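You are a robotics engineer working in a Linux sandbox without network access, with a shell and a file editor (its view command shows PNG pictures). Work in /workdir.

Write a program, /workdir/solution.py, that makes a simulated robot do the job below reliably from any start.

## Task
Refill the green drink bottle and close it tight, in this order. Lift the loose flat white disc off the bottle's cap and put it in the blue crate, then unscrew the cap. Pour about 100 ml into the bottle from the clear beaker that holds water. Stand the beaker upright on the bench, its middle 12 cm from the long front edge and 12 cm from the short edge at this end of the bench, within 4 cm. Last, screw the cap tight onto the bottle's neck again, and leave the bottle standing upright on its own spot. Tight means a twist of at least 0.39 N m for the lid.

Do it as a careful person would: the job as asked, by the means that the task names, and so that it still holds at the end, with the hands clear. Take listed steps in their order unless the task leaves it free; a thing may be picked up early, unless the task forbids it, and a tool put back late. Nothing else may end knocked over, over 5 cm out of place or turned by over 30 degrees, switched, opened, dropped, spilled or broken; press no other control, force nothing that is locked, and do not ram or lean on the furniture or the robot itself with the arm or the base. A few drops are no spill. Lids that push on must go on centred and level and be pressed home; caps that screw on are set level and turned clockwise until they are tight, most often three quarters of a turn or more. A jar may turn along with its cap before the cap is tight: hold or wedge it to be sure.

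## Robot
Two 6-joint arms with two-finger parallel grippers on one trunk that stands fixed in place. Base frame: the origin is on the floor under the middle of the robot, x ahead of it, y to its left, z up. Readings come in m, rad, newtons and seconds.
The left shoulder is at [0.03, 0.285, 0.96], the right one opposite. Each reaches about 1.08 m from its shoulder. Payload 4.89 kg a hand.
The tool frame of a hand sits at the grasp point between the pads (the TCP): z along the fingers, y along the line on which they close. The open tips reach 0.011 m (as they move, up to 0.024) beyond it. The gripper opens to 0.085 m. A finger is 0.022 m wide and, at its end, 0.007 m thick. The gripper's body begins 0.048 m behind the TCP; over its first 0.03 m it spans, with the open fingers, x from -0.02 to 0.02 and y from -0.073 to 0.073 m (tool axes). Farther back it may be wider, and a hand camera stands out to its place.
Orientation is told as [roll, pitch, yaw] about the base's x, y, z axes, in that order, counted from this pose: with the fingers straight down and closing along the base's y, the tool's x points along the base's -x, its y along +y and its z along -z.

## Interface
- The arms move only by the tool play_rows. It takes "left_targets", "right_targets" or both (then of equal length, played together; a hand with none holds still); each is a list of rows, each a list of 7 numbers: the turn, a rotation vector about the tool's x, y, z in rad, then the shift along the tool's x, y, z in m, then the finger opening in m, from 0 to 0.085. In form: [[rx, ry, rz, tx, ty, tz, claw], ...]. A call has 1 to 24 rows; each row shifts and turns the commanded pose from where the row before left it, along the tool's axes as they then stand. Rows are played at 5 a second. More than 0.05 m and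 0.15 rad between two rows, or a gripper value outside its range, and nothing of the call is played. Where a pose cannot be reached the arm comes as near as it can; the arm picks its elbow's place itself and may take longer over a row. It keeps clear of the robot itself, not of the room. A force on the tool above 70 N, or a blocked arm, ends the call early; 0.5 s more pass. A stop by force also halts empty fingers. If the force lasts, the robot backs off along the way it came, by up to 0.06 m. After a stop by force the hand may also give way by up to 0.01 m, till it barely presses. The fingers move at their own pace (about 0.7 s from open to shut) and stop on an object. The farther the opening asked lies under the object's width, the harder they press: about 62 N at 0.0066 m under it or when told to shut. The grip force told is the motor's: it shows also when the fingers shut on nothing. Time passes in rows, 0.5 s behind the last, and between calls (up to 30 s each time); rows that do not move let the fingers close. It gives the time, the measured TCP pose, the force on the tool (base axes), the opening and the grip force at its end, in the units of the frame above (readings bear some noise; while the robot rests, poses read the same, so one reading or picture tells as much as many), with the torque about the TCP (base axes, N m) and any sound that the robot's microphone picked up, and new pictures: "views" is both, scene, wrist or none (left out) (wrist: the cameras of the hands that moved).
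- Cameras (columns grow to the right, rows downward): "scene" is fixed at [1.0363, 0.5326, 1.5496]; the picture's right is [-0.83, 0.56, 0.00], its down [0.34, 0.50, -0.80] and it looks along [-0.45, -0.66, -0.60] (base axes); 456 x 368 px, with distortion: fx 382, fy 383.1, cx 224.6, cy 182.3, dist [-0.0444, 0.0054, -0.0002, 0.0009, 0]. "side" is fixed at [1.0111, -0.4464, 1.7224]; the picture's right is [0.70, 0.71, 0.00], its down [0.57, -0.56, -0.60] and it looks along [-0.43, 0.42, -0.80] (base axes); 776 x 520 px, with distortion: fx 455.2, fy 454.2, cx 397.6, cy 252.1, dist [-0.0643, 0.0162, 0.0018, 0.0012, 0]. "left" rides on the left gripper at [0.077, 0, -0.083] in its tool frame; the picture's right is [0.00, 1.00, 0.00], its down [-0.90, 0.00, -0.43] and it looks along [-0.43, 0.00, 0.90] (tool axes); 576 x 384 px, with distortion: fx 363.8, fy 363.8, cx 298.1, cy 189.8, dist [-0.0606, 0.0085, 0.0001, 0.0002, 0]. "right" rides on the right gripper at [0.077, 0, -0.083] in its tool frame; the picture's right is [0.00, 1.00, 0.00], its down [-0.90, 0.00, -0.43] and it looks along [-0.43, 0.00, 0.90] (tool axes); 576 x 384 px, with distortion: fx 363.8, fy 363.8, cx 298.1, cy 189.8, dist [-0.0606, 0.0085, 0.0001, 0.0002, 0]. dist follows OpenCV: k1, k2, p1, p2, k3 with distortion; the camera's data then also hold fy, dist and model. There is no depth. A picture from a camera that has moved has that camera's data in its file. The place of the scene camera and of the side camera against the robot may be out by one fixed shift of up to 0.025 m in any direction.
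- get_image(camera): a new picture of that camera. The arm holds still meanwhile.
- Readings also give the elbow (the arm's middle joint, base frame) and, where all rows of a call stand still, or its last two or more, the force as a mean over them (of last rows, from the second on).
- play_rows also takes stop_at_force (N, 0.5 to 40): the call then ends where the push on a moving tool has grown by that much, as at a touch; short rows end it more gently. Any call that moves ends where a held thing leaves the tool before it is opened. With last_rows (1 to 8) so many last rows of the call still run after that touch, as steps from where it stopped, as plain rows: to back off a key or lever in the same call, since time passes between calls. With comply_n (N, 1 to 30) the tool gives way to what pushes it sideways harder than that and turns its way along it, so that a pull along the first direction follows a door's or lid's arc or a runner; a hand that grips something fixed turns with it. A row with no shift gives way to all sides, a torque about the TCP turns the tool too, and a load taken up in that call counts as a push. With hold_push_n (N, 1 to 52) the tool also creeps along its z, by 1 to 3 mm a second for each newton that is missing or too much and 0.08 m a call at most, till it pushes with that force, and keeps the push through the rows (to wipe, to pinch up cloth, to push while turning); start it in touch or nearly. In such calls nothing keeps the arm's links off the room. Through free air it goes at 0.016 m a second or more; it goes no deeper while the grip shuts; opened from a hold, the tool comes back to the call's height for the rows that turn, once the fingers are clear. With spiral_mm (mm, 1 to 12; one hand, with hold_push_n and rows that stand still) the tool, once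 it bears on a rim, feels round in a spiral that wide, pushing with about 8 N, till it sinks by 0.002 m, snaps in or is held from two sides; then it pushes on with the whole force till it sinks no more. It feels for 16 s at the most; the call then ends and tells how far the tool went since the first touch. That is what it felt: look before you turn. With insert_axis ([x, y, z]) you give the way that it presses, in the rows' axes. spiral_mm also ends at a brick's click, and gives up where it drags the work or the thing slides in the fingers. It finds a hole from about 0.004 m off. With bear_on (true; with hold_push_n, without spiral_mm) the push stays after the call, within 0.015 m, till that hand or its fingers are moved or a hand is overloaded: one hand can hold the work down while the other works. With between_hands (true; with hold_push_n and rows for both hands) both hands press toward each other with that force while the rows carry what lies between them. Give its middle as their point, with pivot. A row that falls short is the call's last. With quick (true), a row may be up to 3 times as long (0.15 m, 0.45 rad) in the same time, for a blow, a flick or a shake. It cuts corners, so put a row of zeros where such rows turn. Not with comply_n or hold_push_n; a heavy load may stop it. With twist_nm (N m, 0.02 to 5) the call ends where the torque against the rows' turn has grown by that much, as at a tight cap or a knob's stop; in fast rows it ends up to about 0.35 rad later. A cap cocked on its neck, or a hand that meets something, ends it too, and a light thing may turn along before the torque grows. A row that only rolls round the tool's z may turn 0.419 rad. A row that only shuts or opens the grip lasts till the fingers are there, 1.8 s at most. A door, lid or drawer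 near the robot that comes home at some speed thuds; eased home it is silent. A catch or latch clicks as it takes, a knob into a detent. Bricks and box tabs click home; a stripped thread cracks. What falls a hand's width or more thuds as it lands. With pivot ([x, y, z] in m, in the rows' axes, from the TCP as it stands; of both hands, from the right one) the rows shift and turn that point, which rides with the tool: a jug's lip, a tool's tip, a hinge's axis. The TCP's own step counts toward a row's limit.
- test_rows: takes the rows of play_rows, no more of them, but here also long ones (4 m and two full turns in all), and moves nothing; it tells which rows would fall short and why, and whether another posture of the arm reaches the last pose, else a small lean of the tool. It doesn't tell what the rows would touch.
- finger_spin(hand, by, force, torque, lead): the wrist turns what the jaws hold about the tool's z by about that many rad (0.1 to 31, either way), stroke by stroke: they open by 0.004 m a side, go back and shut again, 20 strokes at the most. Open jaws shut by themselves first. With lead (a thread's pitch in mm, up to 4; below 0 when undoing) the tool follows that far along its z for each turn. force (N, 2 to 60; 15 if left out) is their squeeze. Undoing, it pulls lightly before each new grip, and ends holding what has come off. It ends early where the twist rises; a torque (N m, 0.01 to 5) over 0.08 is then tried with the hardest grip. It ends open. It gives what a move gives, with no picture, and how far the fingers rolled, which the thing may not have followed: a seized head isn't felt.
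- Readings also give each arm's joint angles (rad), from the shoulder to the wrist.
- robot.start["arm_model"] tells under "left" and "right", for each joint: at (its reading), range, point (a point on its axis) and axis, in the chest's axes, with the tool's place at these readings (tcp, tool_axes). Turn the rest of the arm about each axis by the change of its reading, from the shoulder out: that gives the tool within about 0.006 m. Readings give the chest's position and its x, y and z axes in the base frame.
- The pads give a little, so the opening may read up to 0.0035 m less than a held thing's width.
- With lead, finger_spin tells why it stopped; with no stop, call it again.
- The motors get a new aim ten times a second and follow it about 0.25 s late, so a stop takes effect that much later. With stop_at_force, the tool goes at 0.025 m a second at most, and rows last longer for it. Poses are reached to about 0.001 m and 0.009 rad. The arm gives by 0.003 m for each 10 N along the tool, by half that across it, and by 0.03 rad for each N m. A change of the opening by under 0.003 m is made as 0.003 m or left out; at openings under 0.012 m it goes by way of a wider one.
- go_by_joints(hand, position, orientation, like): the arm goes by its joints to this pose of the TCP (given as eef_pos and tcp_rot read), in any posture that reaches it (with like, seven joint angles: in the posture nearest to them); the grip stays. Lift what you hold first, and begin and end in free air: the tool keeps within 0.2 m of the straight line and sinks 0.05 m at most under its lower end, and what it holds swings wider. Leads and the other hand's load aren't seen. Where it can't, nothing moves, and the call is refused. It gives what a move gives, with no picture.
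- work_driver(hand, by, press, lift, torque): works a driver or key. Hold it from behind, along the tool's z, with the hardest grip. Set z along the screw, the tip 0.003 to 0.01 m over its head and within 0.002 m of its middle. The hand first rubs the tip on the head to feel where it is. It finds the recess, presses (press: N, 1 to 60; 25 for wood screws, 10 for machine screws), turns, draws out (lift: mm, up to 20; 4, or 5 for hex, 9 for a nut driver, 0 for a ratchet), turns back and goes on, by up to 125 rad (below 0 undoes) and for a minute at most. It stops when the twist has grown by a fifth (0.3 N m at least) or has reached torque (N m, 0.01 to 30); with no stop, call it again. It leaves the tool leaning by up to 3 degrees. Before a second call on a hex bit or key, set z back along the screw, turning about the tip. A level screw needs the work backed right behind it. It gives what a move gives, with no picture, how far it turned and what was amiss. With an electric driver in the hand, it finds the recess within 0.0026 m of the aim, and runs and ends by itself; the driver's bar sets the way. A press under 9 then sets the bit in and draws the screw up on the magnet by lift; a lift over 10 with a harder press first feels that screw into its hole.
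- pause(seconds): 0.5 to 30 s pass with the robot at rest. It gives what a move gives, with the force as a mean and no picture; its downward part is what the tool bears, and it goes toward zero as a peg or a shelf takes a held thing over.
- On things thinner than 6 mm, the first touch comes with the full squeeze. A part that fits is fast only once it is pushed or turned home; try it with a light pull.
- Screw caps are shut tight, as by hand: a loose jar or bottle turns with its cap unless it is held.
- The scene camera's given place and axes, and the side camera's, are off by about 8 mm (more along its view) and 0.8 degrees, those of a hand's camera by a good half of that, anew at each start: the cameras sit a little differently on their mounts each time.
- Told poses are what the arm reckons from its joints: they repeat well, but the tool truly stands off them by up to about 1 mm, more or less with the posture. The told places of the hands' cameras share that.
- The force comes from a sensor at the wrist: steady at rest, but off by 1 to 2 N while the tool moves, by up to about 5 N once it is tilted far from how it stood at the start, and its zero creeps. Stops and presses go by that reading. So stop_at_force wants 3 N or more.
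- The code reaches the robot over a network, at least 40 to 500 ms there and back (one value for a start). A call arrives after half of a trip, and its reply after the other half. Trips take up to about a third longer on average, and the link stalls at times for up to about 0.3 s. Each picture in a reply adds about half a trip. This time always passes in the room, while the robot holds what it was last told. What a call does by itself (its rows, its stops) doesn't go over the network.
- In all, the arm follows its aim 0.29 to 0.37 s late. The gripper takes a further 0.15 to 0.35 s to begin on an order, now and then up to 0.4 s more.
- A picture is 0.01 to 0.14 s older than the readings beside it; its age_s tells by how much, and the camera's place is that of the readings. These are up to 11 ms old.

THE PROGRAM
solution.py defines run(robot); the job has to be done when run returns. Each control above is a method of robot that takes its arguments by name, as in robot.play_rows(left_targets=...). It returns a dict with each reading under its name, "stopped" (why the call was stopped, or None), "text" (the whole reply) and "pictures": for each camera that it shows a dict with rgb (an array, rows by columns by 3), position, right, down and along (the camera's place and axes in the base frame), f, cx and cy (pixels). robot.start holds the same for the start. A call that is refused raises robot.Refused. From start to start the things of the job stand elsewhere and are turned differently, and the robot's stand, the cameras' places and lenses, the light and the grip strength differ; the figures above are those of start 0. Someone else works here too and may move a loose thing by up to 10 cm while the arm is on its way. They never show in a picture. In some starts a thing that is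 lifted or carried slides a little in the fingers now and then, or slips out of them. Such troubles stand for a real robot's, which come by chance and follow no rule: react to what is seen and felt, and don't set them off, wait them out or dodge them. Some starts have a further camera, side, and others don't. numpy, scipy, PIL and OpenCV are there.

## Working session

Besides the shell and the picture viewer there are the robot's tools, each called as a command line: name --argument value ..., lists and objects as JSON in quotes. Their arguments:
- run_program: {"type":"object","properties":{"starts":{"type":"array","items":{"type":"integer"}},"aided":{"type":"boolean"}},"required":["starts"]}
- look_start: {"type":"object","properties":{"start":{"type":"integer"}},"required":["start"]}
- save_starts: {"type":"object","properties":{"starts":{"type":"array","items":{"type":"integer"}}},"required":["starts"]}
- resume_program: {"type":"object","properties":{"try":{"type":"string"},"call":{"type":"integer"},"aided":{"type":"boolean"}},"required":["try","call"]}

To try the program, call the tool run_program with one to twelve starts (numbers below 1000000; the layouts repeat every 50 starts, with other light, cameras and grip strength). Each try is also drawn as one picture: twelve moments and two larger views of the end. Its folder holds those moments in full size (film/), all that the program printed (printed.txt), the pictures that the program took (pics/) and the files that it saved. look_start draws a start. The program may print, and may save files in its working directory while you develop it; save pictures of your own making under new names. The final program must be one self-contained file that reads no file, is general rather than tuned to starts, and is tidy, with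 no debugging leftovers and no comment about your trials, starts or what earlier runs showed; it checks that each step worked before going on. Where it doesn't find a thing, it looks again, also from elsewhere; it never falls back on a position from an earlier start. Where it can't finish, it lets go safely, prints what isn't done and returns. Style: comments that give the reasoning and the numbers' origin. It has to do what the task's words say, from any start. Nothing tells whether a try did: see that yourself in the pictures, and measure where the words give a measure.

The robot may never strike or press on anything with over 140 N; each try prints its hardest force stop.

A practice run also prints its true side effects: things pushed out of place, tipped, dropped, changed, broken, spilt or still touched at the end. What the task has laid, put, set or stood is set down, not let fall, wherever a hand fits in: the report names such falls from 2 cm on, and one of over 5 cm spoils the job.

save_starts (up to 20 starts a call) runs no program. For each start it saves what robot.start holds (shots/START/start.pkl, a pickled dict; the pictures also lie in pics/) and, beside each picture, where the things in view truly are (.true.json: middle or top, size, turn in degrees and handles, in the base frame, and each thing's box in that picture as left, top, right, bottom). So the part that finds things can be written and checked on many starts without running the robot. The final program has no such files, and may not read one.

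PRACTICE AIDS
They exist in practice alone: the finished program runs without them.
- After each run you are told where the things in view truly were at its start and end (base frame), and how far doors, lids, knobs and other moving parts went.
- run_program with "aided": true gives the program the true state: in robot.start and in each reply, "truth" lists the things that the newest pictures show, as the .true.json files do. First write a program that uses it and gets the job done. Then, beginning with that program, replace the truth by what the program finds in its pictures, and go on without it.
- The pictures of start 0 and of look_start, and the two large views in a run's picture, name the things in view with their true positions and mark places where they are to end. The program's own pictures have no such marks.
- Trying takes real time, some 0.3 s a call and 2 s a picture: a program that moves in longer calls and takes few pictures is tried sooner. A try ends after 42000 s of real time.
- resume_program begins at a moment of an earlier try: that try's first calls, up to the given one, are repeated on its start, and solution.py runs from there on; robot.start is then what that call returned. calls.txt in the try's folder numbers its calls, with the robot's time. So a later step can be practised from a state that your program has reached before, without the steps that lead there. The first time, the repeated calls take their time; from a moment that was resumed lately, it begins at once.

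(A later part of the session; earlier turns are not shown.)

```bash
cd /workdir && cat src/f_pour.py src/g_job.py
```

```text
# ---------------------------------------------------------------------------------------------
# Pouring. A degree of tilt frees about 10 ml, so the amount is set by the tilt and then checked
# on the wrist's scale. A slow trickle clings to the wall, so the stroke runs ahead of the level.
# ---------------------------------------------------------------------------------------------

AMOUNT = 100  # ml
NEWTONS_PER_ML = 0.00981
BEAKER_FLOOR = 0.004
LIP_RADIUS = 0.046
LIP_FLARE = 0.003  # the lip stands out from the wall by this much
NECK_RADIUS = 0.015
POUR_LEAN = 25  # degrees by which the bottle turns its mouth to the stream
POUR_HEAD = 4  # degrees past the tilt at which the water reaches the lip: a brisk stream
POUR_RATE = 5.6  # ml in a row, which the neck swallows
POUR_TRIM = 0
LIP_BEYOND = 0.007  # the lip stands past the mouth's middle, as the stream bends back under it
LIP_HEIGHT = 0.001
LIP_LATE = 0
LIP_CLEAR = 0.003  # between the beaker's wall and the neck's rim


def volume_at(tilt):
    """The ml that the beaker keeps at this tilt (degrees), summed over slices across it."""
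    offsets = np.linspace(-WATER_RADIUS, WATER_RADIUS, 201)
    depths = BEAKER_HEIGHT - BEAKER_FLOOR - (offsets + WATER_RADIUS) * math.tan(math.radians(tilt))
    widths = 2 * np.sqrt(np.maximum(WATER_RADIUS ** 2 - offsets ** 2, 0))
    return 1e6 * (np.maximum(depths, 0) * widths).sum() * (offsets[1] - offsets[0])


def tilt_for(volume):
    """The tilt at which this many ml reach the lip."""
    tilts = np.linspace(88, 0, 177)
    return np.interp(volume, [volume_at(tilt) for tilt in tilts], tilts)


# ---------------------------------------------------------------------------------------------
# The job. The bottle's spot is out of the left hand's reach, so the right hand holds the bottle
# in front of the robot while the left hand works the cap and the beaker.
# ---------------------------------------------------------------------------------------------

MOUTH = np.array([0.58, 0.10, 1.15])  # both hands reach it, and the bottle clears the crate
BOTTLE_YAW, BOTTLE_DIP = 35, 18  # from the right shoulder outward, the wrist above the crate
BOTTLE_AXES = tool_axes(BOTTLE_YAW, BOTTLE_DIP, camera_up=True)
WRIST_OVER = [0.1, 0.4, 0, 1.8, 0.6, -1.2, 0]  # a posture for that, with the wrist's bend reversed
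BOTTLE_GRIP = 0.142  # on the label, just under the shoulder
CAP_GRIP = 0.022  # the TCP above the cap's lower edge: the fingertips end level with it
CAP_WIDTHS = (0.034, 0.041)
AROUND_CAP, AROUND_WALL = 0.055, 0.035  # openings that leave 8 and 15 mm on either side
PINCH_SIDE = -50  # the left hand pours square to the right one, so that they don't meet
PINCH_LEVEL = 0.11
LEFT_SHOULDER = np.array([0.03, 0.285, BENCH])  # seen from above
LEFT_REACH = 0.76  # from there, with the fingers down, up to the height of the beaker's lift
# The outline of a hand with its fingers down: the camera, the knuckles, the back and the fingers.
HAND_OUTLINE = np.array([(x, way * y, 0) for way in (1, -1) for x, y in (
    (0.1, 0.03), (0.02, 0.07), (-0.02, 0.07), (-0.045, 0.01), (0, 0.02))])
LEFT_REST = np.array([0.45, 0.30, 1.22]), tool_axes(0, 90)
RIGHT_REST = np.array([0.54, -0.22, 1.08])
BY_MOUTH = 0.04 * heading(BOTTLE_YAW + 90) - 0.1 * heading(BOTTLE_YAW)  # a way round the beaker


def look_for(name, arm, stations, find):
    """Looks from one pose after another until find makes something of the view."""
    for pose in stations:
        arm.move(*pose)
        found = find(arm.look())
        if found is not None:
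            return found
    raise Failure(f"the {name} is nowhere to be seen")


def close_in(name, arm, shape, foot, grasp, offsets, least=0.6):
    """Goes in to the pose grasp(foot) by way of the offsets from it, and looks at each of them,
    since somebody may move the thing meanwhile. Gives the foot as last seen."""
    for offset in offsets:
        position, axes = grasp(foot)
        arm.move(position + offset, axes, step=0.035)
        seen = find_standing(arm.look(), shape, foot, 0.02, least)
        if seen is None or np.linalg.norm(seen - foot) > 0.015:
            raise Setback(f"the {name} isn't where it was seen")
        foot = seen
    position, axes = grasp(foot)
    arm.move(position + offsets[-1], axes)
    if arm.feel(position):
        raise Setback(f"the hand has touched something on its way to the {name}")
    return foot


def set_down(arm, foot, axes, force, opening):
    """Stands the load upright at foot; it is let go only once the bench bears it."""
    position, axes = arm.carrying(0, foot, axes)
    arm.place(position + 0.02 * Z, axes, step=0.025)
    if not arm.feel(position - 0.015 * Z, force) or arm.load_at(0)[2] > foot[2] + 0.008:
        raise Setback(f"the {arm.load} hasn't met the bench where it should")
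    arm.release(opening)


def back_off(arm):
    """Opens an empty hand and draws it back; lifts a loaded one."""
    if arm.load is None:
        # Fingers that straddle the beaker's wall mustn't open wide before they are out of it.
        arm.grip(AROUND_WALL if arm.opening < 0.015 or arm.opening == AROUND_WALL else OPEN)
        arm.move(arm.position - 0.07 * arm.axes[:, 2] + 0.01 * Z, step=0.02)
        arm.grip(OPEN)
    arm.rise(1.1)


def repeat(step, arm, times=4):
    """Takes a step of this arm up again after a setback."""
    for _ in range(times - 1):
        try:
            return step()
        except Setback as setback:
            print(f"Trying again: {setback}.")
            back_off(arm)
    return step()


def pinch_axes(side):
    """One finger inside the beaker's wall and one outside, on the side with this heading. The
    hand leans out by 6 degrees, since the pads lie on the wall and on its flared lip."""
    return turn(np.cross(Z, heading(side)) * math.radians(6)) @ tool_axes(side + 90, 90)


def pinch(foot, side):
    """The pose for that pinch on the beaker at foot."""
    return foot + 0.0412 * heading(side) + (BEAKER_HEIGHT - 0.006) * Z, pinch_axes(side)


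def leaning(degrees):
    """The turn that leans an upright thing towards the side from which the beaker pours."""
    return turn(np.cross(Z, heading(PINCH_SIDE)) * math.radians(degrees))


class Job:
    def __init__(self, robot):
        self.robot = robot
        self.left, self.right = Arm(robot, "left"), Arm(robot, "right")
        self.corner = self.crate = self.glass = None
        self.bottle = self.beaker = self.cap = None  # their feet, as last seen standing
        self.shape = HELD_SHUT_BOTTLE  # what the held bottle looks like at present
        self.water, self.poured = None, 0  # ml in the beaker, and in the bottle

    # ----- the bench

    def above(self, arm):
        """Poses from which a hand sees this end of the bench."""
        middle = np.array([0.72, 0.14 if arm is self.left else -0.12, BENCH])
        return [aiming(middle + [x, y, 0], 0, 90, distance) for x, y, distance in (
            (0, 0, 0.57), (-0.08, 0.08, 0.57), (0.12, 0.06, 0.52), (0.1, -0.08, 0.57))]

    def bare(self, view):
        return view.hide(self.crate.corners())

    def survey(self):
        self.crate = look_for("crate", self.right, self.above(self.right), find_crate)
        self.right.move([0.5, -0.3, 1.25])
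        self.corner = look_for("bench's corner", self.left, self.above(self.left),
                               lambda view: find_corner(self.bare(view)))
        self.locate_beaker()
        self.left.move(*LEFT_REST)

    def locate_beaker(self):
        def find(view):
            middle = self.corner + [0.25, -0.25, 0]
            glass = find_standing(self.bare(view), GLASS, middle, 0.25, 0.75)
            self.glass = self.glass if glass is None else glass
            return find_standing(view, BEAKER, middle, 0.25, 0.55)

        self.beaker = look_for("beaker", self.left, self.above(self.left), find)

    def goal(self):
        """12 cm from both edges. A rail stands out 18 mm from the front edge; as either may be
        meant, the measure is taken from between them."""
        return self.corner + [0.12 - 0.009, -0.12, 0]

    def room(self, point):
        """The distance from point to the crate or the empty glass."""
        to_glass = 1 if self.glass is None else np.linalg.norm((point - self.glass)[:2]) - 0.04
        return min(self.crate.distance(point), to_glass)

    # ----- the disc

    def pick_disc(self):
        arm = self.right

        def find(view):
            ahead = at_height(view.position, BENCH) + 0.3 * X
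            covered = find_standing(view, COVERED_BOTTLE, ahead, 0.3, 0.6)
            if covered is not None:
                self.bottle = covered
                on_cap = find_standing(view, DISC, covered + CAP_TOP_LEVEL * Z, 0.03, 0.75)
                if on_cap is not None:
                    return on_cap
            if self.bottle is not None:  # it may have slipped and lie on the bench
                return find_standing(view, DISC, self.bottle - 0.1 * X, 0.3, 0.75)

        stations = [aiming(np.array([x, y, 0.9]), 10, 75, 0.45)
                    for x, y in ((0.84, -0.1), (0.76, -0.13), (0.86, 0), (0.86, -0.2))]
        foot = look_for("disc", arm, stations, find)
        # A slanted hand reaches the far bottle; on the bench the tips have to stay above the top.
        dip, short = (62, 0.003) if foot[2] > BENCH + 0.1 else (80, 0.0115)
        axes = tool_axes(22, dip)
        foot = close_in("disc", arm, DISC, foot,
                        lambda foot: (foot + 0.0055 * Z - short * axes[:, 2], axes),
                        [0.02 * Z - 0.1 * axes[:, 2], -0.04 * axes[:, 2]], least=0.7)
        arm.take("disc", foot, 0.071, (0.072, 0.079))  # 3 mm under its width: a light grip
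        arm.move(arm.position + 0.05 * Z, step=0.015)
        arm.rise(1.1)

    def lay_disc(self):
        """The hand goes in along the free half, a little off its middle to leave the camera room."""
        arm = self.right
        along, across = self.crate.axes[:, 0], self.crate.axes[:, 1]
        along = along if along @ heading(30) > 0 else -along
        spot = self.crate.middle + 0.058 * across + 0.03 * along
        arm.move(at_height(spot, 1.1), tool_axes(bearing(along), 85), step=0.035)
        arm.move(at_height(spot, BENCH + 0.17), step=0.03)
        if not arm.feel(spot, 5) or arm.position[2] > BENCH + 0.04:
            raise Setback("the disc hasn't reached the crate's floor")
        arm.release(OPEN)
        arm.rise(1.05)

    def disc_to_crate(self):
        arm = self.right
        if arm.load is None:
            self.pick_disc()

        def crate_past_disc(view):
            disc = round_edges([Ring(-0.002, 0.04), Ring(0.013, 0.04)], arm.load_at(0),
                               arm.axes @ arm.held.axis, view.position)
            return find_crate(view.hide(disc.points), self.crate)

        def disc_in_crate(view):
            self.crate = find_crate(view, self.crate) or self.crate
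            return find_standing(view, DISC, self.crate.middle + 0.004 * Z, 0.2, 0.6)

        # The disc hides the far half of what the camera sees, so it aims beyond the crate.
        stations = [aiming(self.crate.middle + [x, y, 0], 0, 72, 0.7)
                    for x, y in ((0.18, 0), (0.22, -0.08), (0.14, 0.04))]
        self.crate = look_for("crate", arm, stations, crate_past_disc)
        self.lay_disc()
        if self.crate.distance(look_for("disc", arm, self.above(arm), disc_in_crate)) > 0:
            raise Setback("the disc lies beside the crate")

    # ----- the bottle

    def turn_wrist_over(self, station):
        """So the camera rides on top of the hand, clear of the crate, and sees the bottle's neck."""
        angles = Rotation.from_matrix(BOTTLE_AXES @ DOWNWARD).as_euler("xyz")
        for yaw, dip in ((0, 90), (35, 90), (35, 60), (15, 75)):
            self.right.move([0.6, -0.3, 1.2], tool_axes(yaw, dip))
            try:
                return self.right.read(self.robot.go_by_joints(
                    hand="right", position=station.tolist(), orientation=angles.tolist(),
                    like=WRIST_OVER))
            except self.robot.Refused:
                continue
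        raise Failure("the right wrist finds no way to turn over")

    def pick_bottle(self):
        arm, along = self.right, BOTTLE_AXES[:, 2]
        station = np.array([0.65, -0.25, 1.15])
        if arm.axes[2, 0] < 0.5:
            self.turn_wrist_over(station)
        stations = [(station + shift, BOTTLE_AXES)
                    for shift in (0, [-0.04, 0.1, 0], [0.06, -0.06, -0.03], [-0.1, -0.05, 0])]
        foot = look_for("bottle", arm, stations,
                        lambda view: find_standing(view, BOTTLE, self.bottle, 0.25, 0.65))
        self.bottle = close_in("bottle", arm, BOTTLE, foot,
                               lambda foot: (foot + BOTTLE_GRIP * Z - 0.006 * along, BOTTLE_AXES),
                               [0.03 * Z - 0.13 * along, 0.01 * Z - 0.06 * along])
        arm.grip(0.065)
        # The thin wall gives; this opening presses with about 45 N, which the cap's twist needs.
        arm.take("bottle", self.bottle, 0.047, (0.05, 0.066))
        arm.move(arm.position + 0.15 * Z, step=0.02)

    def parked(self):
        return self.right.position[1] < RIGHT_REST[1] + 0.03

    def present_bottle(self, lean=0):
        """Brings the bottle's mouth to its place, leaning by so many degrees; gives that place."""
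        arm, tip = self.right, leaning(lean)
        if arm.load is None:
            raise Failure("the bottle has been lost on the way")

        def pose():
            return arm.carrying(BOTTLE_HEIGHT, MOUTH, tip @ BOTTLE_AXES, tip @ Z)

        if self.parked():
            position, axes = pose()
            arm.move(position + BY_MOUTH, axes, step=0.03, swing=0.08)
        arm.settle(pose, self.shape, BOTTLE_GRIP, step=0.025, swing=0.06)
        return arm.load_at(BOTTLE_HEIGHT)

    def park_bottle(self):
        """Out of the left hand's way."""
        if not self.parked():
            self.right.move(self.right.position + BY_MOUTH, step=0.025)
            self.right.move(RIGHT_REST, BOTTLE_AXES, step=0.03, swing=0.08)

    def stand_bottle(self):
        arm, along = self.right, BOTTLE_AXES[:, 2]
        if arm.load is not None:
            arm.move(*arm.carrying(0, self.bottle + 0.15 * Z, BOTTLE_AXES), step=0.03, swing=0.08)
            arm.settle(lambda: arm.carrying(0, self.bottle + 0.035 * Z, BOTTLE_AXES),
                       self.shape, BOTTLE_GRIP, step=0.025)
            set_down(arm, self.bottle, BOTTLE_AXES, 4, OPEN)
            arm.move(arm.position - 0.06 * along + 0.01 * Z, step=0.015)
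        stations = [(self.bottle + height * Z - back * along, BOTTLE_AXES)
                    for height, back in ((0.19, 0.14), (0.25, 0.22))]
        look_for("upright bottle on its spot", arm, stations,
                 lambda view: find_standing(view, LABEL, self.bottle, 0.02, 0.6))
        arm.move(*stations[-1])

    # ----- the cap

    def spin(self, **how):
        return self.left.read(self.robot.finger_spin(hand="left", **how))["stopped"] or ""

    def unscrew(self):
        arm = self.left
        seat = self.present_bottle() + (CAP_SEAT - BOTTLE_HEIGHT) * Z
        lift = cap_lift(self.right.look(), self.right.held)  # more than zero at a second attempt
        seat += (lift or 0) * Z
        arm.opening = AROUND_CAP
        stations = [(seat + 0.075 * Z, tool_axes(yaw, 90)) for yaw in (-60, -30, 0)]
        foot = look_for("cap", arm, stations,
                        lambda view: find_standing(view, CAP_TOP, seat, 0.008, 0.6))
        arm.place(foot + 0.045 * Z, tool_axes(-60, 90))
        if arm.feel(foot + CAP_GRIP * Z):
            raise Setback("the fingers have landed on the cap")
        arm.take("cap", foot, 0.02, CAP_WIDTHS)
        arm.load = None  # it is no load while it is on its thread
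        if not any("come off" in self.spin(by=-12, force=40, lead=-4) for _ in range(3)):
            raise Setback("the cap hasn't come off")
        arm.take("cap", arm.position - CAP_GRIP * Z, 0.02, CAP_WIDTHS)
        arm.move(arm.position + 0.05 * Z, step=0.012)
        self.shape = HELD_OPEN_BOTTLE

    def roomiest(self, spots):
        """The spot and the axes at which a hand at the bench top is farthest from all else."""
        def room(choice):
            spot, axes = choice
            outline = spot + HAND_OUTLINE @ axes.T
            to_beaker = min(np.linalg.norm(outline - foot, axis=1).min() - LIP_RADIUS
                            for foot in (self.beaker, self.goal()))
            to_edge = min(spot[0] - self.corner[0], self.corner[1] - spot[1]) - 0.02
            return min(to_beaker, *map(self.room, outline), to_edge if len(spots) > 1 else 1)

        all_axes = [tool_axes(yaw, 90) for yaw in (30, 0, 60, -30, 90, -60, 120)]
        return max(((spot, axes) for spot in spots for axes in all_axes), key=room)

    def lay_cap(self):
        """On the bench's bare front part, out of the way of the beaker and of its goal."""
        arm = self.left
        self.park_bottle()
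        if arm.load is None:
            return  # it has slipped out, and is looked for when it is needed
        spots = self.corner + [0.2, -0.2, 0] + grid([0.16, 0.16, 0], [0.02, 0.02, 0])
        self.cap, axes = self.roomiest([spot for spot in spots if self.room(spot) > 0.05
                                        and np.linalg.norm(spot - LEFT_SHOULDER) < LEFT_REACH])
        arm.move(at_height(self.cap, 1.08), axes, step=0.035)
        arm.settle(lambda: arm.carrying(0, self.cap + 0.06 * Z, axes), HELD_CAP, CAP_HEIGHT / 2,
                   step=0.035)
        set_down(arm, self.cap, axes, 4, AROUND_CAP)
        arm.rise(1.0)

    def pick_cap(self):
        arm = self.left
        self.park_bottle()
        arm.rise(1.05)
        arm.opening = AROUND_CAP
        near, axes = self.roomiest([self.goal() if self.cap is None else self.cap])
        foot = look_for("cap", arm, [(at_height(near, 1.05), axes)] + self.above(arm),
                        lambda view: find_standing(self.bare(view), CAP, near, 0.25, 0.8))
        foot, axes = self.roomiest([foot])
        self.cap = close_in("cap", arm, CAP, foot, lambda foot: (foot + CAP_GRIP * Z, axes),
                            [0.16 * Z, 0.05 * Z], least=0.7)
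        arm.take("cap", self.cap, 0.02, CAP_WIDTHS)
        arm.move(arm.position + 0.2 * Z, step=0.03)

    def seat_cap(self):
        """Sets the cap level on the neck; it slips 10 mm over it before the threads meet."""
        arm, axes = self.left, tool_axes(100, 90)
        if arm.load is None:
            self.pick_cap()
        if self.parked():
            arm.move(MOUTH + [0.06, 0.08, 0.05], tool_axes(40, 90), step=0.035)
        else:
            arm.rise(MOUTH[2] + 0.06)
        arm.move(MOUTH + 0.06 * Z, axes)
        mouth = self.present_bottle()
        arm.settle(lambda: arm.carrying(0, mouth + 0.012 * Z, axes), HELD_CAP, CAP_HEIGHT / 2,
                   step=0.015)
        arm.place(*arm.carrying(0, mouth + 0.004 * Z, axes))

        def over_neck():
            return (mouth - arm.load_at(0))[2] > 0.006

        arm.feel(arm.position - 0.02 * Z, 4)
        if not over_neck():
            arm.play(arm.rows([(arm.position, arm.axes)] * 4), hold_push_n=8, spiral_mm=4)
        if not over_neck():
            raise Setback("the cap hasn't slipped over the neck")
        # The first 160 degrees are turned in one grip, under a light push, to start the thread.
        # A cap that binds so early is cocked, and is turned back.
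        axes = arm.axes
        if arm.play([[0, 0, 0.175, 0, 0, 0, arm.opening]] * 16, hold_push_n=6, twist_nm=0.15):
            arm.move(axes=axes)
            raise Setback("the cap binds on the neck")
        arm.load, self.shape = None, HELD_SHUT_BOTTLE

    def tighten(self):
        arm = self.left

        def tight():
            """Tight is what stands a twist well over 0.39 N m without turning on."""
            self.spin(by=8, force=30, lead=4, torque=0.55)
            arm.grip(0.02)
            return arm.play([[0, 0, 0.02, 0, 0, 0, arm.opening]] * 10, twist_nm=0.5)

        is_tight = any(tight() for _ in range(3))
        arm.grip(AROUND_CAP)
        arm.move(arm.position + 0.04 * Z)
        arm.move(*LEFT_REST)
        self.right.measure(self.shape, BOTTLE_GRIP)
        lift = cap_lift(self.right.look(), self.right.held)
        if not is_tight or lift is None or lift > 0.0025:
            raise Failure("the cap doesn't sit tight")

    # ----- the beaker

    def pinch_side(self, foot):
        """The side nearest to the pouring one at which the hand has room and reach."""
        for side in sorted(range(-170, 11, 15), key=lambda side: abs(side - PINCH_SIDE)):
            position, axes = pinch(foot, side)
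            if self.room(foot + 0.06 * heading(side)) > 0.035 and self.left.reaches(
                    (position + 0.14 * Z, axes), (position, axes)):
                return side
        raise Failure("there is no room for the hand at the beaker's rim")

    def pick_beaker(self):
        """The beaker is as wide as the gripper opens, so it is pinched by its wall."""
        arm = self.left
        self.park_bottle()
        arm.opening = OPEN
        self.locate_beaker()
        side = self.pinch_side(self.beaker)
        arm.opening = AROUND_WALL
        self.beaker = close_in("beaker", arm, BEAKER, self.beaker, lambda foot: pinch(foot, side),
                               [0.13 * Z, 0.05 * Z], least=0.55)
        arm.grip(0.012)
        arm.take("beaker", self.beaker, 0, (0.003, 0.011))
        view = arm.look()
        held = find_held(view, HELD_BEAKER, arm.held, PINCH_LEVEL)
        depth = find_water(view, Place(arm.position + arm.axes @ held.foot, arm.axes @ held.axis))
        if held.found < 0.5 or depth is None:
            arm.load = None
            raise Setback("the water isn't seen in the beaker")
        self.water = 1e6 * math.pi * WATER_RADIUS ** 2 * (depth - BEAKER_FLOOR)
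        arm.move(arm.position + 0.14 * Z, step=0.015)

    def tilted(self, tilt, lip):
        """The left hand's pose with the beaker at this tilt and its rim's lowest point at lip."""
        tip, side = leaning(-tilt), heading(PINCH_SIDE)
        return self.left.carrying(BEAKER_HEIGHT, lip + LIP_RADIUS * tip @ side,
                                  tip @ pinch_axes(PINCH_SIDE), tip @ Z)

    def over_mouth(self, mouth, tilt, above=0, late=0):
        """The pouring pose at this tilt; the wall stays clear of the neck's near rim."""
        angle, beyond = math.radians(tilt + POUR_LEAN), LIP_BEYOND + late
        height = (LIP_CLEAR - LIP_FLARE + (NECK_RADIUS + beyond) * math.cos(angle)) / math.sin(angle)
        lip = (max(height, LIP_HEIGHT) + above) * Z - beyond * heading(PINCH_SIDE)
        return self.tilted(tilt, mouth + leaning(POUR_LEAN) @ lip)

    def stroke(self, mouth, amount):
        """Pours about so many ml in one go; gives what the right wrist has felt arrive."""
        arm = self.left
        first, last = tilt_for(self.water), tilt_for(self.water - amount)
        ready = first - 6
        arm.settle(lambda: self.over_mouth(mouth, ready - 3, 0.009), HELD_BEAKER, PINCH_LEVEL,
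                   step=0.008, swing=0.05)
        arm.place(*self.over_mouth(mouth, ready), step=0.006, swing=0.04)
        before = self.right.weight()
        flow = np.linspace(first, last + POUR_TRIM, 1 + round(amount / POUR_RATE)) + POUR_HEAD
        # A quick turn back cuts the stream; the lip stays over the mouth for the last drops.
        back = np.maximum(flow[-1] - np.array([8, 15, 21, 27]), ready)
        poses = [self.over_mouth(mouth, tilt) for tilt in [(ready + flow[0]) / 2, *flow]]
        poses += [self.over_mouth(mouth, tilt, late=LIP_LATE * k) for tilt, k in zip(back, (1, 1, 0.5, 0))]
        arm.play(arm.rows(poses[:24]))
        return (self.right.weight() - before) / NEWTONS_PER_ML

    def pour(self):
        arm, side = self.left, heading(PINCH_SIDE)
        if arm.load is None:
            self.pick_beaker()
        beside = MOUTH + 0.09 * side - 0.08 * Z
        arm.move(*self.tilted(0, beside), step=0.025, swing=0.1)
        arm.settle(lambda: self.tilted(25, MOUTH + 0.07 * side + 0.025 * Z), HELD_BEAKER,
                   PINCH_LEVEL, step=0.02, swing=0.06)
        mouth = self.present_bottle(POUR_LEAN)
        arm.move(*self.tilted(32, mouth + 0.02 * side + 0.04 * Z), step=0.012, swing=0.05)
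        for _ in range(3):
            if self.poured < 0.8 * AMOUNT:
                poured = self.stroke(mouth, AMOUNT - self.poured)
                self.poured, self.water = self.poured + poured, self.water - poured
        arm.move(*self.tilted(32, mouth + 0.02 * side + 0.045 * Z), step=0.012, swing=0.06)
        arm.move(*self.tilted(25, mouth + 0.07 * side + 0.03 * Z), step=0.015, swing=0.06)
        self.park_bottle()
        arm.move(*self.tilted(0, beside), step=0.02, swing=0.06)
        if abs(self.poured - AMOUNT) > 0.25 * AMOUNT:
            print(f"Not as asked: the bottle has got {self.poured:.0f} ml.")

    def stand_beaker(self):
        arm, goal = self.left, self.goal()
        self.park_bottle()
        if arm.load is None:
            self.pick_beaker()
        axes = pinch_axes(self.pinch_side(goal))
        arm.move(*arm.carrying(0, goal + 0.15 * Z, axes), step=0.025, swing=0.1)
        arm.settle(lambda: arm.carrying(0, goal + 0.035 * Z, axes), HELD_BEAKER, PINCH_LEVEL,
                   step=0.025)
        set_down(arm, goal, axes, 3, AROUND_WALL)
        arm.move(arm.position + 0.06 * Z, step=0.02)
        stood = find_standing(arm.look(), BEAKER, goal, 0.02, 0.5)
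        if stood is None:
            raise Setback("the beaker isn't seen upright at its goal")
        self.beaker = stood

    # ----- all of it

    def steps(self):
        """What is to be done, in order: its words, and the parts with the arm that does each."""
        left, right = self.left, self.right
        return [("put the disc in the crate", [(self.survey, left), (self.disc_to_crate, right)]),
                ("unscrew the cap", [(self.pick_bottle, right), (self.unscrew, left),
                                     (self.lay_cap, left)]),
                ("pour the water", [(self.pour, left)]),
                ("stand the beaker at its goal", [(self.stand_beaker, left)]),
                ("screw the cap tight", [(self.seat_cap, left), (self.tighten, left)]),
                ("stand the bottle on its spot", [(self.stand_bottle, right)])]

    def let_go(self):
        """After a failure: each hand sets its load down where that is safe, and draws back."""
        put_down = {"disc": self.lay_disc, "bottle": self.stand_bottle, "cap": self.lay_cap,
                    "beaker": self.stand_beaker}
        for arm in (self.left, self.right):
            try:
                back_off(arm)
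                if arm.load is not None:
                    put_down[arm.load]()
                if arm is self.left:
                    arm.rise(1.1)
                    arm.move(*LEFT_REST)
            except (Failure, self.robot.Refused) as failure:
                print(f"While letting go: {failure}.")


def run(robot):
    job = Job(robot)
    to_do = job.steps()
    try:
        while to_do:
            for step, arm in to_do[0][1]:
                repeat(step, arm)
            to_do.pop(0)
    except (Failure, robot.Refused) as failure:
        print(f"Stopped: {failure}.")
        print("Not done: " + "; ".join(words for words, _ in to_do) + ".")
        job.let_go()
```

```bash
cd /workdir && cat src/b_edges.py src/c_camera.py src/d_things.py
```

```text
# ---------------------------------------------------------------------------------------------
# Pictures. Everything is found the same way: the known edges of a thing are projected into the
# picture, tried at many places (search), and then drawn onto the edges seen there (fit).
# ---------------------------------------------------------------------------------------------

BLACK = 12  # grey values under this are mostly grain
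CLEAR_SLOPE = 0.04  # an edge is clear where the brightness changes by this share in a pixel
EDGE_NOISE = 0.4  # pixels


class View:
    """A picture with the lens and the pose of its camera (axes: right, down, along)."""

    def __init__(self, picture, position, axes):
        self.position, self.axes = position, axes
        self.focal = np.array([picture["f"], picture.get("fy", picture["f"])])
        self.centre = np.array([picture["cx"], picture["cy"]])
        self.distortion = np.array(picture.get("dist", np.zeros(5)), float)
        self.rgb = cv2.GaussianBlur(np.asarray(picture["rgb"], np.float32), (0, 0), 0.6)
        self.blurred_slopes = {}
        self.free = np.ones(self.rgb.shape[:2], np.float32)  # 0 where something is in the way

    def placed(self, position, axes):
        """The same picture from another pose."""
        view = copy.copy(self)
        view.position, view.axes = position, axes
        return view

    def slopes(self, blur):
        """Slopes along columns and rows, scaled so that a step is as strong at any blur. They
        are taken of the logarithm, where an edge is as strong in dim light as in bright light."""
        if blur not in self.blurred_slopes:
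            image = cv2.GaussianBlur(np.log(self.rgb + BLACK), (0, 0), blur)
            scale = math.hypot(blur, 1) / math.hypot(1, 1) / 8
            self.blurred_slopes[blur] = [cv2.Sobel(image, -1, k, 1 - k) * scale for k in (1, 0)]
        return self.blurred_slopes[blur]

    def project(self, points):
        local = (points - self.position) @ self.axes
        flat = np.clip(local[..., :2] / np.maximum(local[..., 2:], 1e-3), -1.5, 1.5)
        x, y = flat[..., 0], flat[..., 1]
        k1, k2, p1, p2, k3 = self.distortion
        r2 = x * x + y * y
        gain = 1 + r2 * (k1 + r2 * (k2 + r2 * k3))
        bent = np.stack([x * gain + 2 * p1 * x * y + p2 * (r2 + 2 * x * x),
                         y * gain + 2 * p2 * x * y + p1 * (r2 + 2 * y * y)], -1)
        return bent * self.focal + self.centre

    def on_level(self, pixel, height):
        """Roughly where a pixel's line of sight meets a level."""
        ray = self.axes @ np.append((pixel - self.centre) / self.focal, 1)
        return self.position + ray * (height - self.position[2]) / ray[2]

    def hide(self, corners):
        """Leaves out of all searches what lies behind the convex body with these corners."""
        cv2.fillConvexPoly(self.free, cv2.convexHull(self.project(corners).astype(np.int32)), 0)
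        return self

    def shows(self, pixels):
        size = np.array(self.rgb.shape[1::-1])
        inside = np.all((pixels >= 3) & (pixels <= size - 4), -1)
        return inside & (sample(self.free, pixels) > 0.5)

    def trace(self, edges):
        """The pixels of edges, and unit steps across them, to their right in the picture."""
        pixels = self.project(edges.points)
        along = unit(self.project(edges.points + 1e-4 * edges.tangents) - pixels + 1e-12)
        return pixels, np.stack([-along[..., 1], along[..., 0]], -1)


def sample(image, pixels):
    grid = pixels.astype(np.float32).reshape(len(pixels), -1, 2)
    values = cv2.remap(image, grid, None, cv2.INTER_LINEAR, borderMode=cv2.BORDER_REPLICATE)
    return values.reshape(pixels.shape[:-1] + image.shape[2:])


# Points on a thing's edges, with their tangents. A sign is 1 where the picture is brighter to the
# edge's right, -1 where it is darker there, and 0 where that depends on the background.
Edges = namedtuple("Edges", "points tangents signs")


def joined(parts):
    points, tangents, signs = zip(*parts)
    return Edges(np.concatenate(points, -2), np.concatenate(tangents, -2), np.concatenate(signs))


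def straight_edge(start, end, count, sign=0):
    points = np.linspace(start, end, count, axis=-2)
    tangents = np.broadcast_to(unit(end - start)[..., None, :], points.shape)
    return Edges(points, tangents, np.full(count, sign))


def contrast(slopes, signs):
    """How well slopes across edges, in three colours, agree with the edges' signs."""
    return np.where(signs == 0, np.sqrt((slopes ** 2).mean(-1)), signs * slopes.mean(-1))


def edge_score(view, edges, full, blur=1):
    """The share of the edges, 0 to 1, that the picture bears out; a slope of full counts as 1."""
    pixels, across = view.trace(edges)
    by_column, by_row = (sample(image, pixels) for image in view.slopes(blur))
    cos, sin = across[..., :1].astype(np.float32), across[..., 1:].astype(np.float32)
    crossing, running = by_column * cos + by_row * sin, by_row * cos - by_column * sin
    # A true edge adds up over neighbouring points and has no slope along itself; clutter has.
    crossing = (crossing[..., :-2, :] + crossing[..., 1:-1, :] + crossing[..., 2:, :]) / 3
    votes = contrast(crossing, edges.signs[1:-1]) - contrast(running[..., 1:-1, :], 0)
    votes = np.clip(votes / full, -0.5, 1)
    shown = view.shows(pixels[..., 1:-1, :])
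    return (votes * shown).sum(-1) / np.maximum(shown.sum(-1), 0.6 * shown.shape[-1])


def grid(reaches, steps):
    """All combinations of values within the reaches about zero, one to a row."""
    values = [step * np.arange(-round(reach / step), round(reach / step) + 1) if step else [0.0]
              for reach, step in zip(reaches, steps)]
    return np.stack(np.meshgrid(*values, indexing="ij"), -1).reshape(-1, len(values))


def search(score, reaches, steps, blur, keep=20):
    """The values within the reaches that score(values, blur) rates best. A coarse grid is tried
    on the picture blurred by so many pixels, then ever finer ones round the best so far."""
    candidates, steps = grid(reaches, steps), np.array(steps, float)
    while True:
        scores = np.concatenate([score(candidates[k:k + 1000], max(blur, 1))
                                 for k in range(0, len(candidates), 1000)])
        best = candidates[np.argsort(-scores)[:keep]]
        if blur < 1:
            return best[0]
        blur, steps = blur / 2, steps / 2
        candidates = np.unique((best[:, None] + grid(steps, steps)).reshape(-1, len(steps))
                               .round(9), axis=0)


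def nearest_edges(view, edges, reach):
    """For each point, the strongest edge within reach pixels: its pixel, direction and weight."""
    pixels, across = view.trace(edges)
    along = np.stack([across[:, 1], -across[:, 0]], -1)
    steps = np.arange(-reach - 1.5, reach + 1.51, 0.5)
    profile = np.mean([sample(view.rgb, (pixels + k * along)[:, None]
                              + steps[:, None] * across[:, None]) for k in range(-2, 3)], 0)
    slopes = (profile[:, 4:] - profile[:, :-4]) / (profile.mean(1, keepdims=True) + BLACK) / 2
    strength, steps = contrast(slopes, edges.signs[:, None]), steps[2:-2]
    before, peak, after = strength[:, :-2], strength[:, 1:-1], strength[:, 2:]
    is_peak = (peak >= before) & (peak >= after) & (peak > 0)
    best = np.argmax(is_peak * peak * np.exp(-0.5 * (steps[1:-1] / reach) ** 2), 1)
    before, peak, after, is_peak = (a[np.arange(len(best)), best]
                                    for a in (before, peak, after, is_peak))
    offsets = steps[best + 1] + 0.25 * (before - after) / np.minimum(before - 2 * peak + after, -1e-9)
    weights = np.clip(peak / CLEAR_SLOPE, 0, 1) * is_peak * view.shows(pixels)
    return pixels + (offsets * is_peak)[:, None] * across, across, weights


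def fit(model, guess, spread, reaches=(3, 2, 1.5)):
    """Fits the values that model(values), a view and edges, depends on. They keep within about
    spread of zero. Gives them and the share of the shown edges that were found."""
    values, spread = np.array(guess, float), np.array(spread, float)
    for reach in reaches:
        found, across, weights = nearest_edges(*model(values), reach)

        def misses(values):
            view, edges = model(values)
            return ((view.project(edges.points) - found) * across).sum(1)

        values = least_squares(
            lambda v: np.r_[misses(v) * weights / EDGE_NOISE, v / spread],
            values, loss="soft_l1", x_scale=spread).x
    view, edges = model(values)
    shown = view.shows(view.project(edges.points))
    hits = (np.abs(misses(values)) < 1) & (weights > 0.2)
    return values, hits.sum() / max(shown.sum(), 0.5 * len(shown))


# A round thing is told by rings about its axis and by the outlines of its walls. A ring's arc
# is counted in degrees from the side that faces the camera. Sign 1: brighter outside.
Ring = namedtuple("Ring", "height radius start end count sign", defaults=(0, 360, 48, 0))
Wall = namedtuple("Wall", "low low_radius high high_radius count sign", defaults=(12, 0))


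def round_edges(shape, origin, axis, eye):
    """The edges of a round thing as seen from eye; origin and axis may hold many poses."""
    origin, axis = (a[..., None, :] for a in np.broadcast_arrays(origin, axis))
    eye_height = ((eye - origin) * axis).sum(-1, keepdims=True)
    towards = eye - origin - eye_height * axis + 1e-9
    eye_distance = np.linalg.norm(towards, axis=-1, keepdims=True)
    front = towards / eye_distance
    side = np.cross(axis, front)
    parts = []
    for part in shape:
        if isinstance(part, Ring):
            angles = np.radians(np.linspace(part.start, part.end, part.count, False))[:, None]
            spokes = np.cos(angles) * front + np.sin(angles) * side
            parts.append(Edges(origin + part.height * axis + part.radius * spokes,
                               np.cross(axis, spokes), np.full(part.count, part.sign)))
            continue
        # The outline is where the line of sight grazes the wall.
        flare = (part.high_radius - part.low_radius) / (part.high - part.low)
        cos = np.clip((part.low_radius + flare * (eye_height - part.low)) / eye_distance, -1, 1)
        for way in (1, -1):
            spoke = cos * front + way * np.sqrt(1 - cos ** 2) * side
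            ends = [(origin + height * axis + radius * spoke)[..., 0, :] for height, radius
                    in ((part.low, part.low_radius), (part.high, part.high_radius))]
            parts.append(straight_edge(*ends[::way], part.count, part.sign))
    return joined(parts)


# Where a round thing is: the middle of its foot, its axis, and the share of its edges found.
Place = namedtuple("Place", "foot axis found", defaults=(Z, 0))


def find_round(view, shape, origin, reaches, steps, spread, axes=np.eye(3), level=0, full=0.04,
               staying=0):
    """Looks for a round thing whose axis runs near the third of the axes and passes origin, level
    above its foot. Reaches, steps and spread hold five values each: the shifts along the axes,
    and the leans towards the first two. A value as large as its spread costs a score of staying."""
    def posed(values):
        axis = unit(axes[:, 2] + values[..., 3:] @ axes[:, :2].T)
        return origin + values[..., :3] @ axes.T - level * axis, axis

    def edges(values):
        return round_edges(shape, *posed(values), view.position)

    def score(values, blur):
        return (edge_score(view, edges(values), full, blur)
                - staying * np.linalg.norm(values / spread, axis=-1))

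    step_in_pixels = max(steps[:3]) * view.focal[0] / np.linalg.norm(origin - view.position)
    guess = search(score, reaches, steps, 2 ** round(math.log2(step_in_pixels / 2.5)))
    values, found = fit(lambda values: (view, edges(values)), guess, spread)
    return Place(*posed(values), found)


# ---------------------------------------------------------------------------------------------
# Hand cameras. A camera sits some millimetres off its told place, more than a cap on a neck
# allows. It always sees its own fingers, though, so its true place is taken from them.
# ---------------------------------------------------------------------------------------------

CAMERA_AT = np.array([0.0769, 0, -0.0835])  # as told, in the tool frame
CAMERA_AXES = turn(Y * -math.asin(0.4302)) @ np.column_stack([Y, -X, Z])
CAMERA_SPREAD = [0.004] * 3 + [0.005] * 3  # m and rad, by the robot's description
# Edges of the fully open finger on the +y side (mm, tool frame): from, to, points, sign.
FINGER_EDGES = [((11.4, 45.1, 7.3), (11.4, 48.6, 7.3), 6, -1),
                ((11.8, 48.7, 6.8), (11.8, 48.7, -0.2), 8, -1),
                ((-6.0, 42.8, 11.0), (7.0, 42.8, 11.0), 10, -1),
                ((-9.9, 42.3, -17.0), (-9.9, 42.3, 2.8), 14, -1),
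                ((11.9, 48.8, -4.0), (11.9, 48.8, -24.4), 10, 1),
                ((12.0, 43.8, -24.4), (12.0, 43.8, 4.8), 14, 1),
                ((11.6, 48.6, -26.9), (11.6, 45.1, -26.9), 6, 1)]


def find_mount(picture):
    """The camera's true place and axes in the tool frame, from a picture of the open fingers."""
    told = View(picture, CAMERA_AT, CAMERA_AXES)
    fingers = joined([straight_edge(np.multiply(start, scale), np.multiply(end, scale), count,
                                    sign * way)
                      for way in (1, -1) for scale in [np.array([1, way, 1]) / 1000]
                      for start, end, count, sign in FINGER_EDGES])
    shift = search(lambda shifts, blur: edge_score(
        told, fingers._replace(points=fingers.points - shifts[:, None]), 0.1, blur),
        [0.014, 0.012, 0.02], [0.002, 0.002, 0.002], blur=2)

    def mount(error):
        return CAMERA_AT + error[:3], turn(error[3:]) @ CAMERA_AXES

    error, found = fit(lambda error: (told.placed(*mount(error)), fingers),
                       np.r_[shift, 0, 0, 0], CAMERA_SPREAD, reaches=(4, 2.5, 1.5))
    return mount(error) if found > 0.7 else None


def hand_view(picture, mount, gap):
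    """A hand camera's picture as a view in the base frame; in_tool is the same in the tool frame."""
    view = View(picture, *mount)
    tip = 0.024 - 0.013 * (gap / 0.085) ** 2  # the tips swing forward as they close
    inner = gap / 2 - 0.001
    for way in (1, -1):
        pad = [(x, y, z) for x in (-0.012, 0.013) for y in (inner, inner + 0.009)
               for z in (tip + 0.001, tip - 0.04)]
        links = [(x, y, z) for x in (-0.012, 0.016) for y, z in (
            (inner + 0.004, tip - 0.022), (inner + 0.018, tip - 0.04), (inner + 0.04, -0.05),
            (0.012 + 0.3 * inner, -0.05), (inner, tip - 0.04))]
        for part in (pad, links):
            view.hide(np.array(part) * [1, way, 1])
    told_axes = np.column_stack([picture["right"], picture["down"], picture["along"]])
    axes = Rotation.from_matrix(told_axes @ CAMERA_AXES.T).as_matrix()
    tcp = np.array(picture["position"]) - axes @ CAMERA_AT
    in_base = view.placed(tcp + axes @ mount[0], axes @ mount[1])
    in_base.in_tool = view
    return in_base


# ---------------------------------------------------------------------------------------------
# The things. Heights are above a thing's own foot; the sizes were measured in close pictures.
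# ---------------------------------------------------------------------------------------------

BENCH = 0.78  # height of the bench top
BOTTLE_HEIGHT = 0.225
CAP_HEIGHT = 0.016
CAP_SEAT = 0.212  # the tight cap's lower edge on the bottle
CAP_TOP_LEVEL = CAP_SEAT + CAP_HEIGHT
BEAKER_HEIGHT = 0.122
CRATE_HALF = np.array([0.1125, 0.15])
CRATE_HEIGHT = 0.10

DISC = [Ring(0.011, 0.038, 0, 360, 44, -1), Ring(0.0107, 0.033, 110, 250, 16, 1),
        Ring(0.0109, 0.0333, -70, 70, 12, 1), Ring(0.004, 0.0073, 0, 360, 12, -1)]
LABEL = [Ring(0.1637, 0.030, -60, 60, 10, -1), Ring(0.1288, 0.0323, -65, 65, 14, 1),
         Ring(0.0905, 0.0323, -65, 65, 14, -1), Ring(0.047, 0.0325, -60, 60, 12, 1),
         Wall(0.05, 0.032, 0.15, 0.032, 12), Wall(0.168, 0.0285, 0.196, 0.0187, 6)]
BOTTLE = LABEL + [Ring(0.2284, 0.0188, 0, 360, 30), Wall(0.213, 0.019, 0.226, 0.019, 4)]
COVERED_BOTTLE = LABEL + [ring._replace(height=ring.height + CAP_TOP_LEVEL) for ring in DISC]
CAP = [Ring(0.0150, 0.0187, 80, 280, 28, 1), Ring(0.0155, 0.0184, -70, 70, 16),
       Ring(0.0, 0.0192, -60, 60, 16, 1)]
CAP_TOP = [Ring(0.0155, 0.0184, 0, 360, 48)]
BEAKER = [Ring(0.1205, 0.046, 0, 360, 60), Ring(0.004, 0.0403, -70, 70, 16, 1),
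          Wall(0.008, 0.0406, 0.11, 0.043, 16, 1)]
GLASS = [Ring(0.114, 0.0395, 0, 360, 48, -1), Ring(0.114, 0.036, 0, 360, 48, 1)]
# Seen from the hand that holds them. The grip squeezes the label's rings slightly out of round.
HELD_LABEL = [Ring(0.1595, 0.0283, -45, 50, 16, -1), Ring(0.148, 0.0298, -45, 45, 12),
              Ring(0.1679, 0.0257, 115, 245, 24, 1), Ring(0.131, 0.0304, 160, 220, 8),
              Ring(0.0503, 0.0303, 150, 210, 14, -1), Ring(0.2074, 0.0177, -45, 35, 16, 1),
              Ring(0.2098, 0.0155, -30, 30, 10)]
HELD_OPEN_BOTTLE = HELD_LABEL + [Ring(0.2099, 0.0173, 80, 280, 16),
                                 Ring(0.2111, 0.0136, 100, 260, 20),
                                 Ring(0.2085, 0.0136, 120, 240, 16, -1)]
CAP_ON_BOTTLE = [Ring(0.2127, 0.0181, -30, 30, 12, 1), Ring(0.2289, 0.019, -35, 45, 12, -1),
                 Wall(0.216, 0.019, 0.226, 0.019, 8)]
HELD_SHUT_BOTTLE = HELD_LABEL + CAP_ON_BOTTLE
HELD_CAP = [Ring(0.0148, 0.0186, 120, 240, 24), Ring(0.0144, 0.0187, -50, 60, 14, -1),
            Ring(-0.0008, 0.0189, -65, 70, 28)]
HELD_BEAKER = [Ring(0.1206, 0.0457, 0, 360, 96), Ring(0.1219, 0.0438, -40, 20, 16),
               Ring(0.0036, 0.0403, -70, 70, 20), Wall(0.008, 0.0406, 0.08, 0.0421, 20)]
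WATER_RADIUS = 0.0395


def find_standing(view, shape, near, reach, least):
    """A round thing that stands upright within reach of near, at the same height; or None."""
    level = np.mean([part.height for part in shape if isinstance(part, Ring)])
    middle = near + level * Z
    step = 4 * np.linalg.norm(middle - view.position) / view.focal[0]  # four pixels
    place = find_round(view, shape, middle, [reach, reach, 0, 0, 0], [step, step, 0, 0, 0],
                       [1, 1, 1e-4, 1e-4, 1e-4], level=level)
    return place.foot if place.found >= least else None


def find_corner(view):
    """The bench's corner: its front edge runs along -y from there, its short edge along +x."""
    middle = view.on_level(view.centre, BENCH)

    def edges(shift, lengths=(0.2, 0.3)):
        corner = middle + shift @ [X, Y]
        return joined([straight_edge(corner, corner - lengths[0] * Y, 40, -1),
                       straight_edge(corner + lengths[1] * X, corner, 40, -1)])

    def score(shifts, blur):
        # Both edges have to end at the corner.
        beyond = edges(shifts, (-0.1, -0.1))
        return (edge_score(view, edges(shifts), 0.25, blur)
                - 0.5 * edge_score(view, beyond._replace(signs=-beyond.signs), 0.25, blur))

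    guess = search(score, [0.45, 0.45], [0.008, 0.008], blur=2)
    shift, found = fit(lambda shift: (view, edges(shift)), guess, [1, 1])
    corner = middle + shift @ [X, Y]
    in_sight = view.shows(view.project(corner + grid([0.02, 0.02, 0], [0.02, 0.02, 0]))).all()
    return corner if found > 0.55 and in_sight else None


class Crate:
    """The crate's place. Its axes are so turned that the half without bags lies towards +y."""

    def __init__(self, x, y, yaw):
        self.middle, self.axes = np.array([x, y, BENCH]), turn(yaw * Z)

    def points(self, shares_x, shares_y, heights):
        local = [(x * CRATE_HALF[0], y * CRATE_HALF[1], z)
                 for x in shares_x for y in shares_y for z in heights]
        return self.middle + np.array(local) @ self.axes.T

    def corners(self):
        return self.points((-1, 1), (-1, 1), (0, CRATE_HEIGHT))

    def distance(self, point):
        """How far a point lies outside the walls, on the level; below zero inside."""
        beyond = np.abs((point - self.middle) @ self.axes)[:2] - CRATE_HALF
        return np.linalg.norm(np.maximum(beyond, 0)) + min(beyond.max(), 0)


def find_crate(view, before=None):
    """Fits the box's outline to that of the largest blue patch; None if they don't agree. Which
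    half is free is told by its bare blue floor, or by how the crate was turned before."""
    red, green, blue = np.moveaxis(view.rgb + BLACK, -1, 0)
    is_blue = ((blue > 1.45 * red) & (blue > 1.3 * green)).astype(np.uint8)
    patches = cv2.findContours(is_blue, cv2.RETR_EXTERNAL, cv2.CHAIN_APPROX_SIMPLE)[0]
    if not patches:
        return None
    hull = cv2.convexHull(max(patches, key=cv2.contourArea))
    seen = cv2.fillConvexPoly(np.zeros_like(is_blue), hull, 1)

    def mismatch(values):
        corners = view.project(Crate(*values).corners())
        drawn = cv2.fillConvexPoly(np.zeros_like(seen),
                                   cv2.convexHull((corners * 16).astype(np.int32)), 1, shift=4)
        return ((drawn != seen) * view.free).sum() / (seen * view.free).sum().clip(1)

    x, y, _ = view.on_level(hull[:, 0].mean(0), BENCH + CRATE_HEIGHT / 2)
    best = min((minimize(mismatch, [x, y, yaw], method="Nelder-Mead", options=dict(
        initial_simplex=[x, y, yaw] + np.vstack([np.zeros(3), np.diag([0.03, 0.03, 0.2])]),
        xatol=1e-3, fatol=1e-3)) for yaw in np.radians([0, 45, 90, 135])), key=lambda r: r.fun)
    both_ways = [Crate(*best.x), Crate(*best.x + [0, 0, math.pi])]
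    rim = view.project(both_ways[0].points((-1, 0, 1), (-1, 0, 1), [CRATE_HEIGHT]))
    if best.fun > 0.12 or view.shows(rim).mean() < 0.4:
        return None
    if before is not None:
        return max(both_ways, key=lambda crate: crate.axes[:, 1] @ before.axes[:, 1])
    halves = [view.project(crate.points(np.linspace(-0.6, 0.6, 5), (0.2, 0.4, 0.6), [0.08]))
              for crate in both_ways]
    if min(view.shows(half).mean() for half in halves) < 0.5:
        return None
    return both_ways[np.argmax([sample(is_blue, half)[view.shows(half)].mean() for half in halves])]


def find_water(view, beaker):
    """The water's depth in the upright beaker, by the far edge of its surface; or None."""
    edge = [Ring(0, WATER_RADIUS, 100, 260, 40, 1)]
    place = find_round(view, edge, beaker.foot + 0.06 * beaker.axis, [0, 0, 0.04, 0, 0],
                       [0, 0, 0.001, 0, 0], [1e-4, 1e-4, 1, 1e-4, 1e-4], full=0.1)
    return (place.foot - beaker.foot) @ beaker.axis if place.found > 0.55 else None


def cap_lift(view, bottle):
    """How far the cap stands above its tight place on the held bottle; None if it isn't seen."""
    cap = find_round(view.in_tool, CAP_ON_BOTTLE, bottle.foot + 0.226 * bottle.axis,
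                     [0, 0, 0.006, 0, 0], [0, 0, 0.001, 0, 0], [5e-4, 5e-4, 1, 1e-3, 1e-3],
                     held_axes(bottle), level=0.22)
    return (cap.foot - bottle.foot) @ bottle.axis if cap.found > 0.5 else None


def held_axes(place):
    """Axes for a held thing: square to the closing line, nearly along it, and its own axis."""
    across = unit(np.cross(Y, place.axis))
    return np.column_stack([across, np.cross(place.axis, across), place.axis])


def find_held(view, shape, expected, level):
    """Where a thing gripped at this level sits in the tool frame. It can slide and swivel
    between the pads, but hardly move along the line on which they close."""
    return find_round(view.in_tool, shape, expected.foot + level * expected.axis,
                      [0.014, 0, 0.012, 0.27, 0], [0.002, 0.002, 0.002, 0.03, 0.02],
                      [0.01, 0.0015, 0.01, 0.15, 0.02], held_axes(expected), level, staying=0.06)
```

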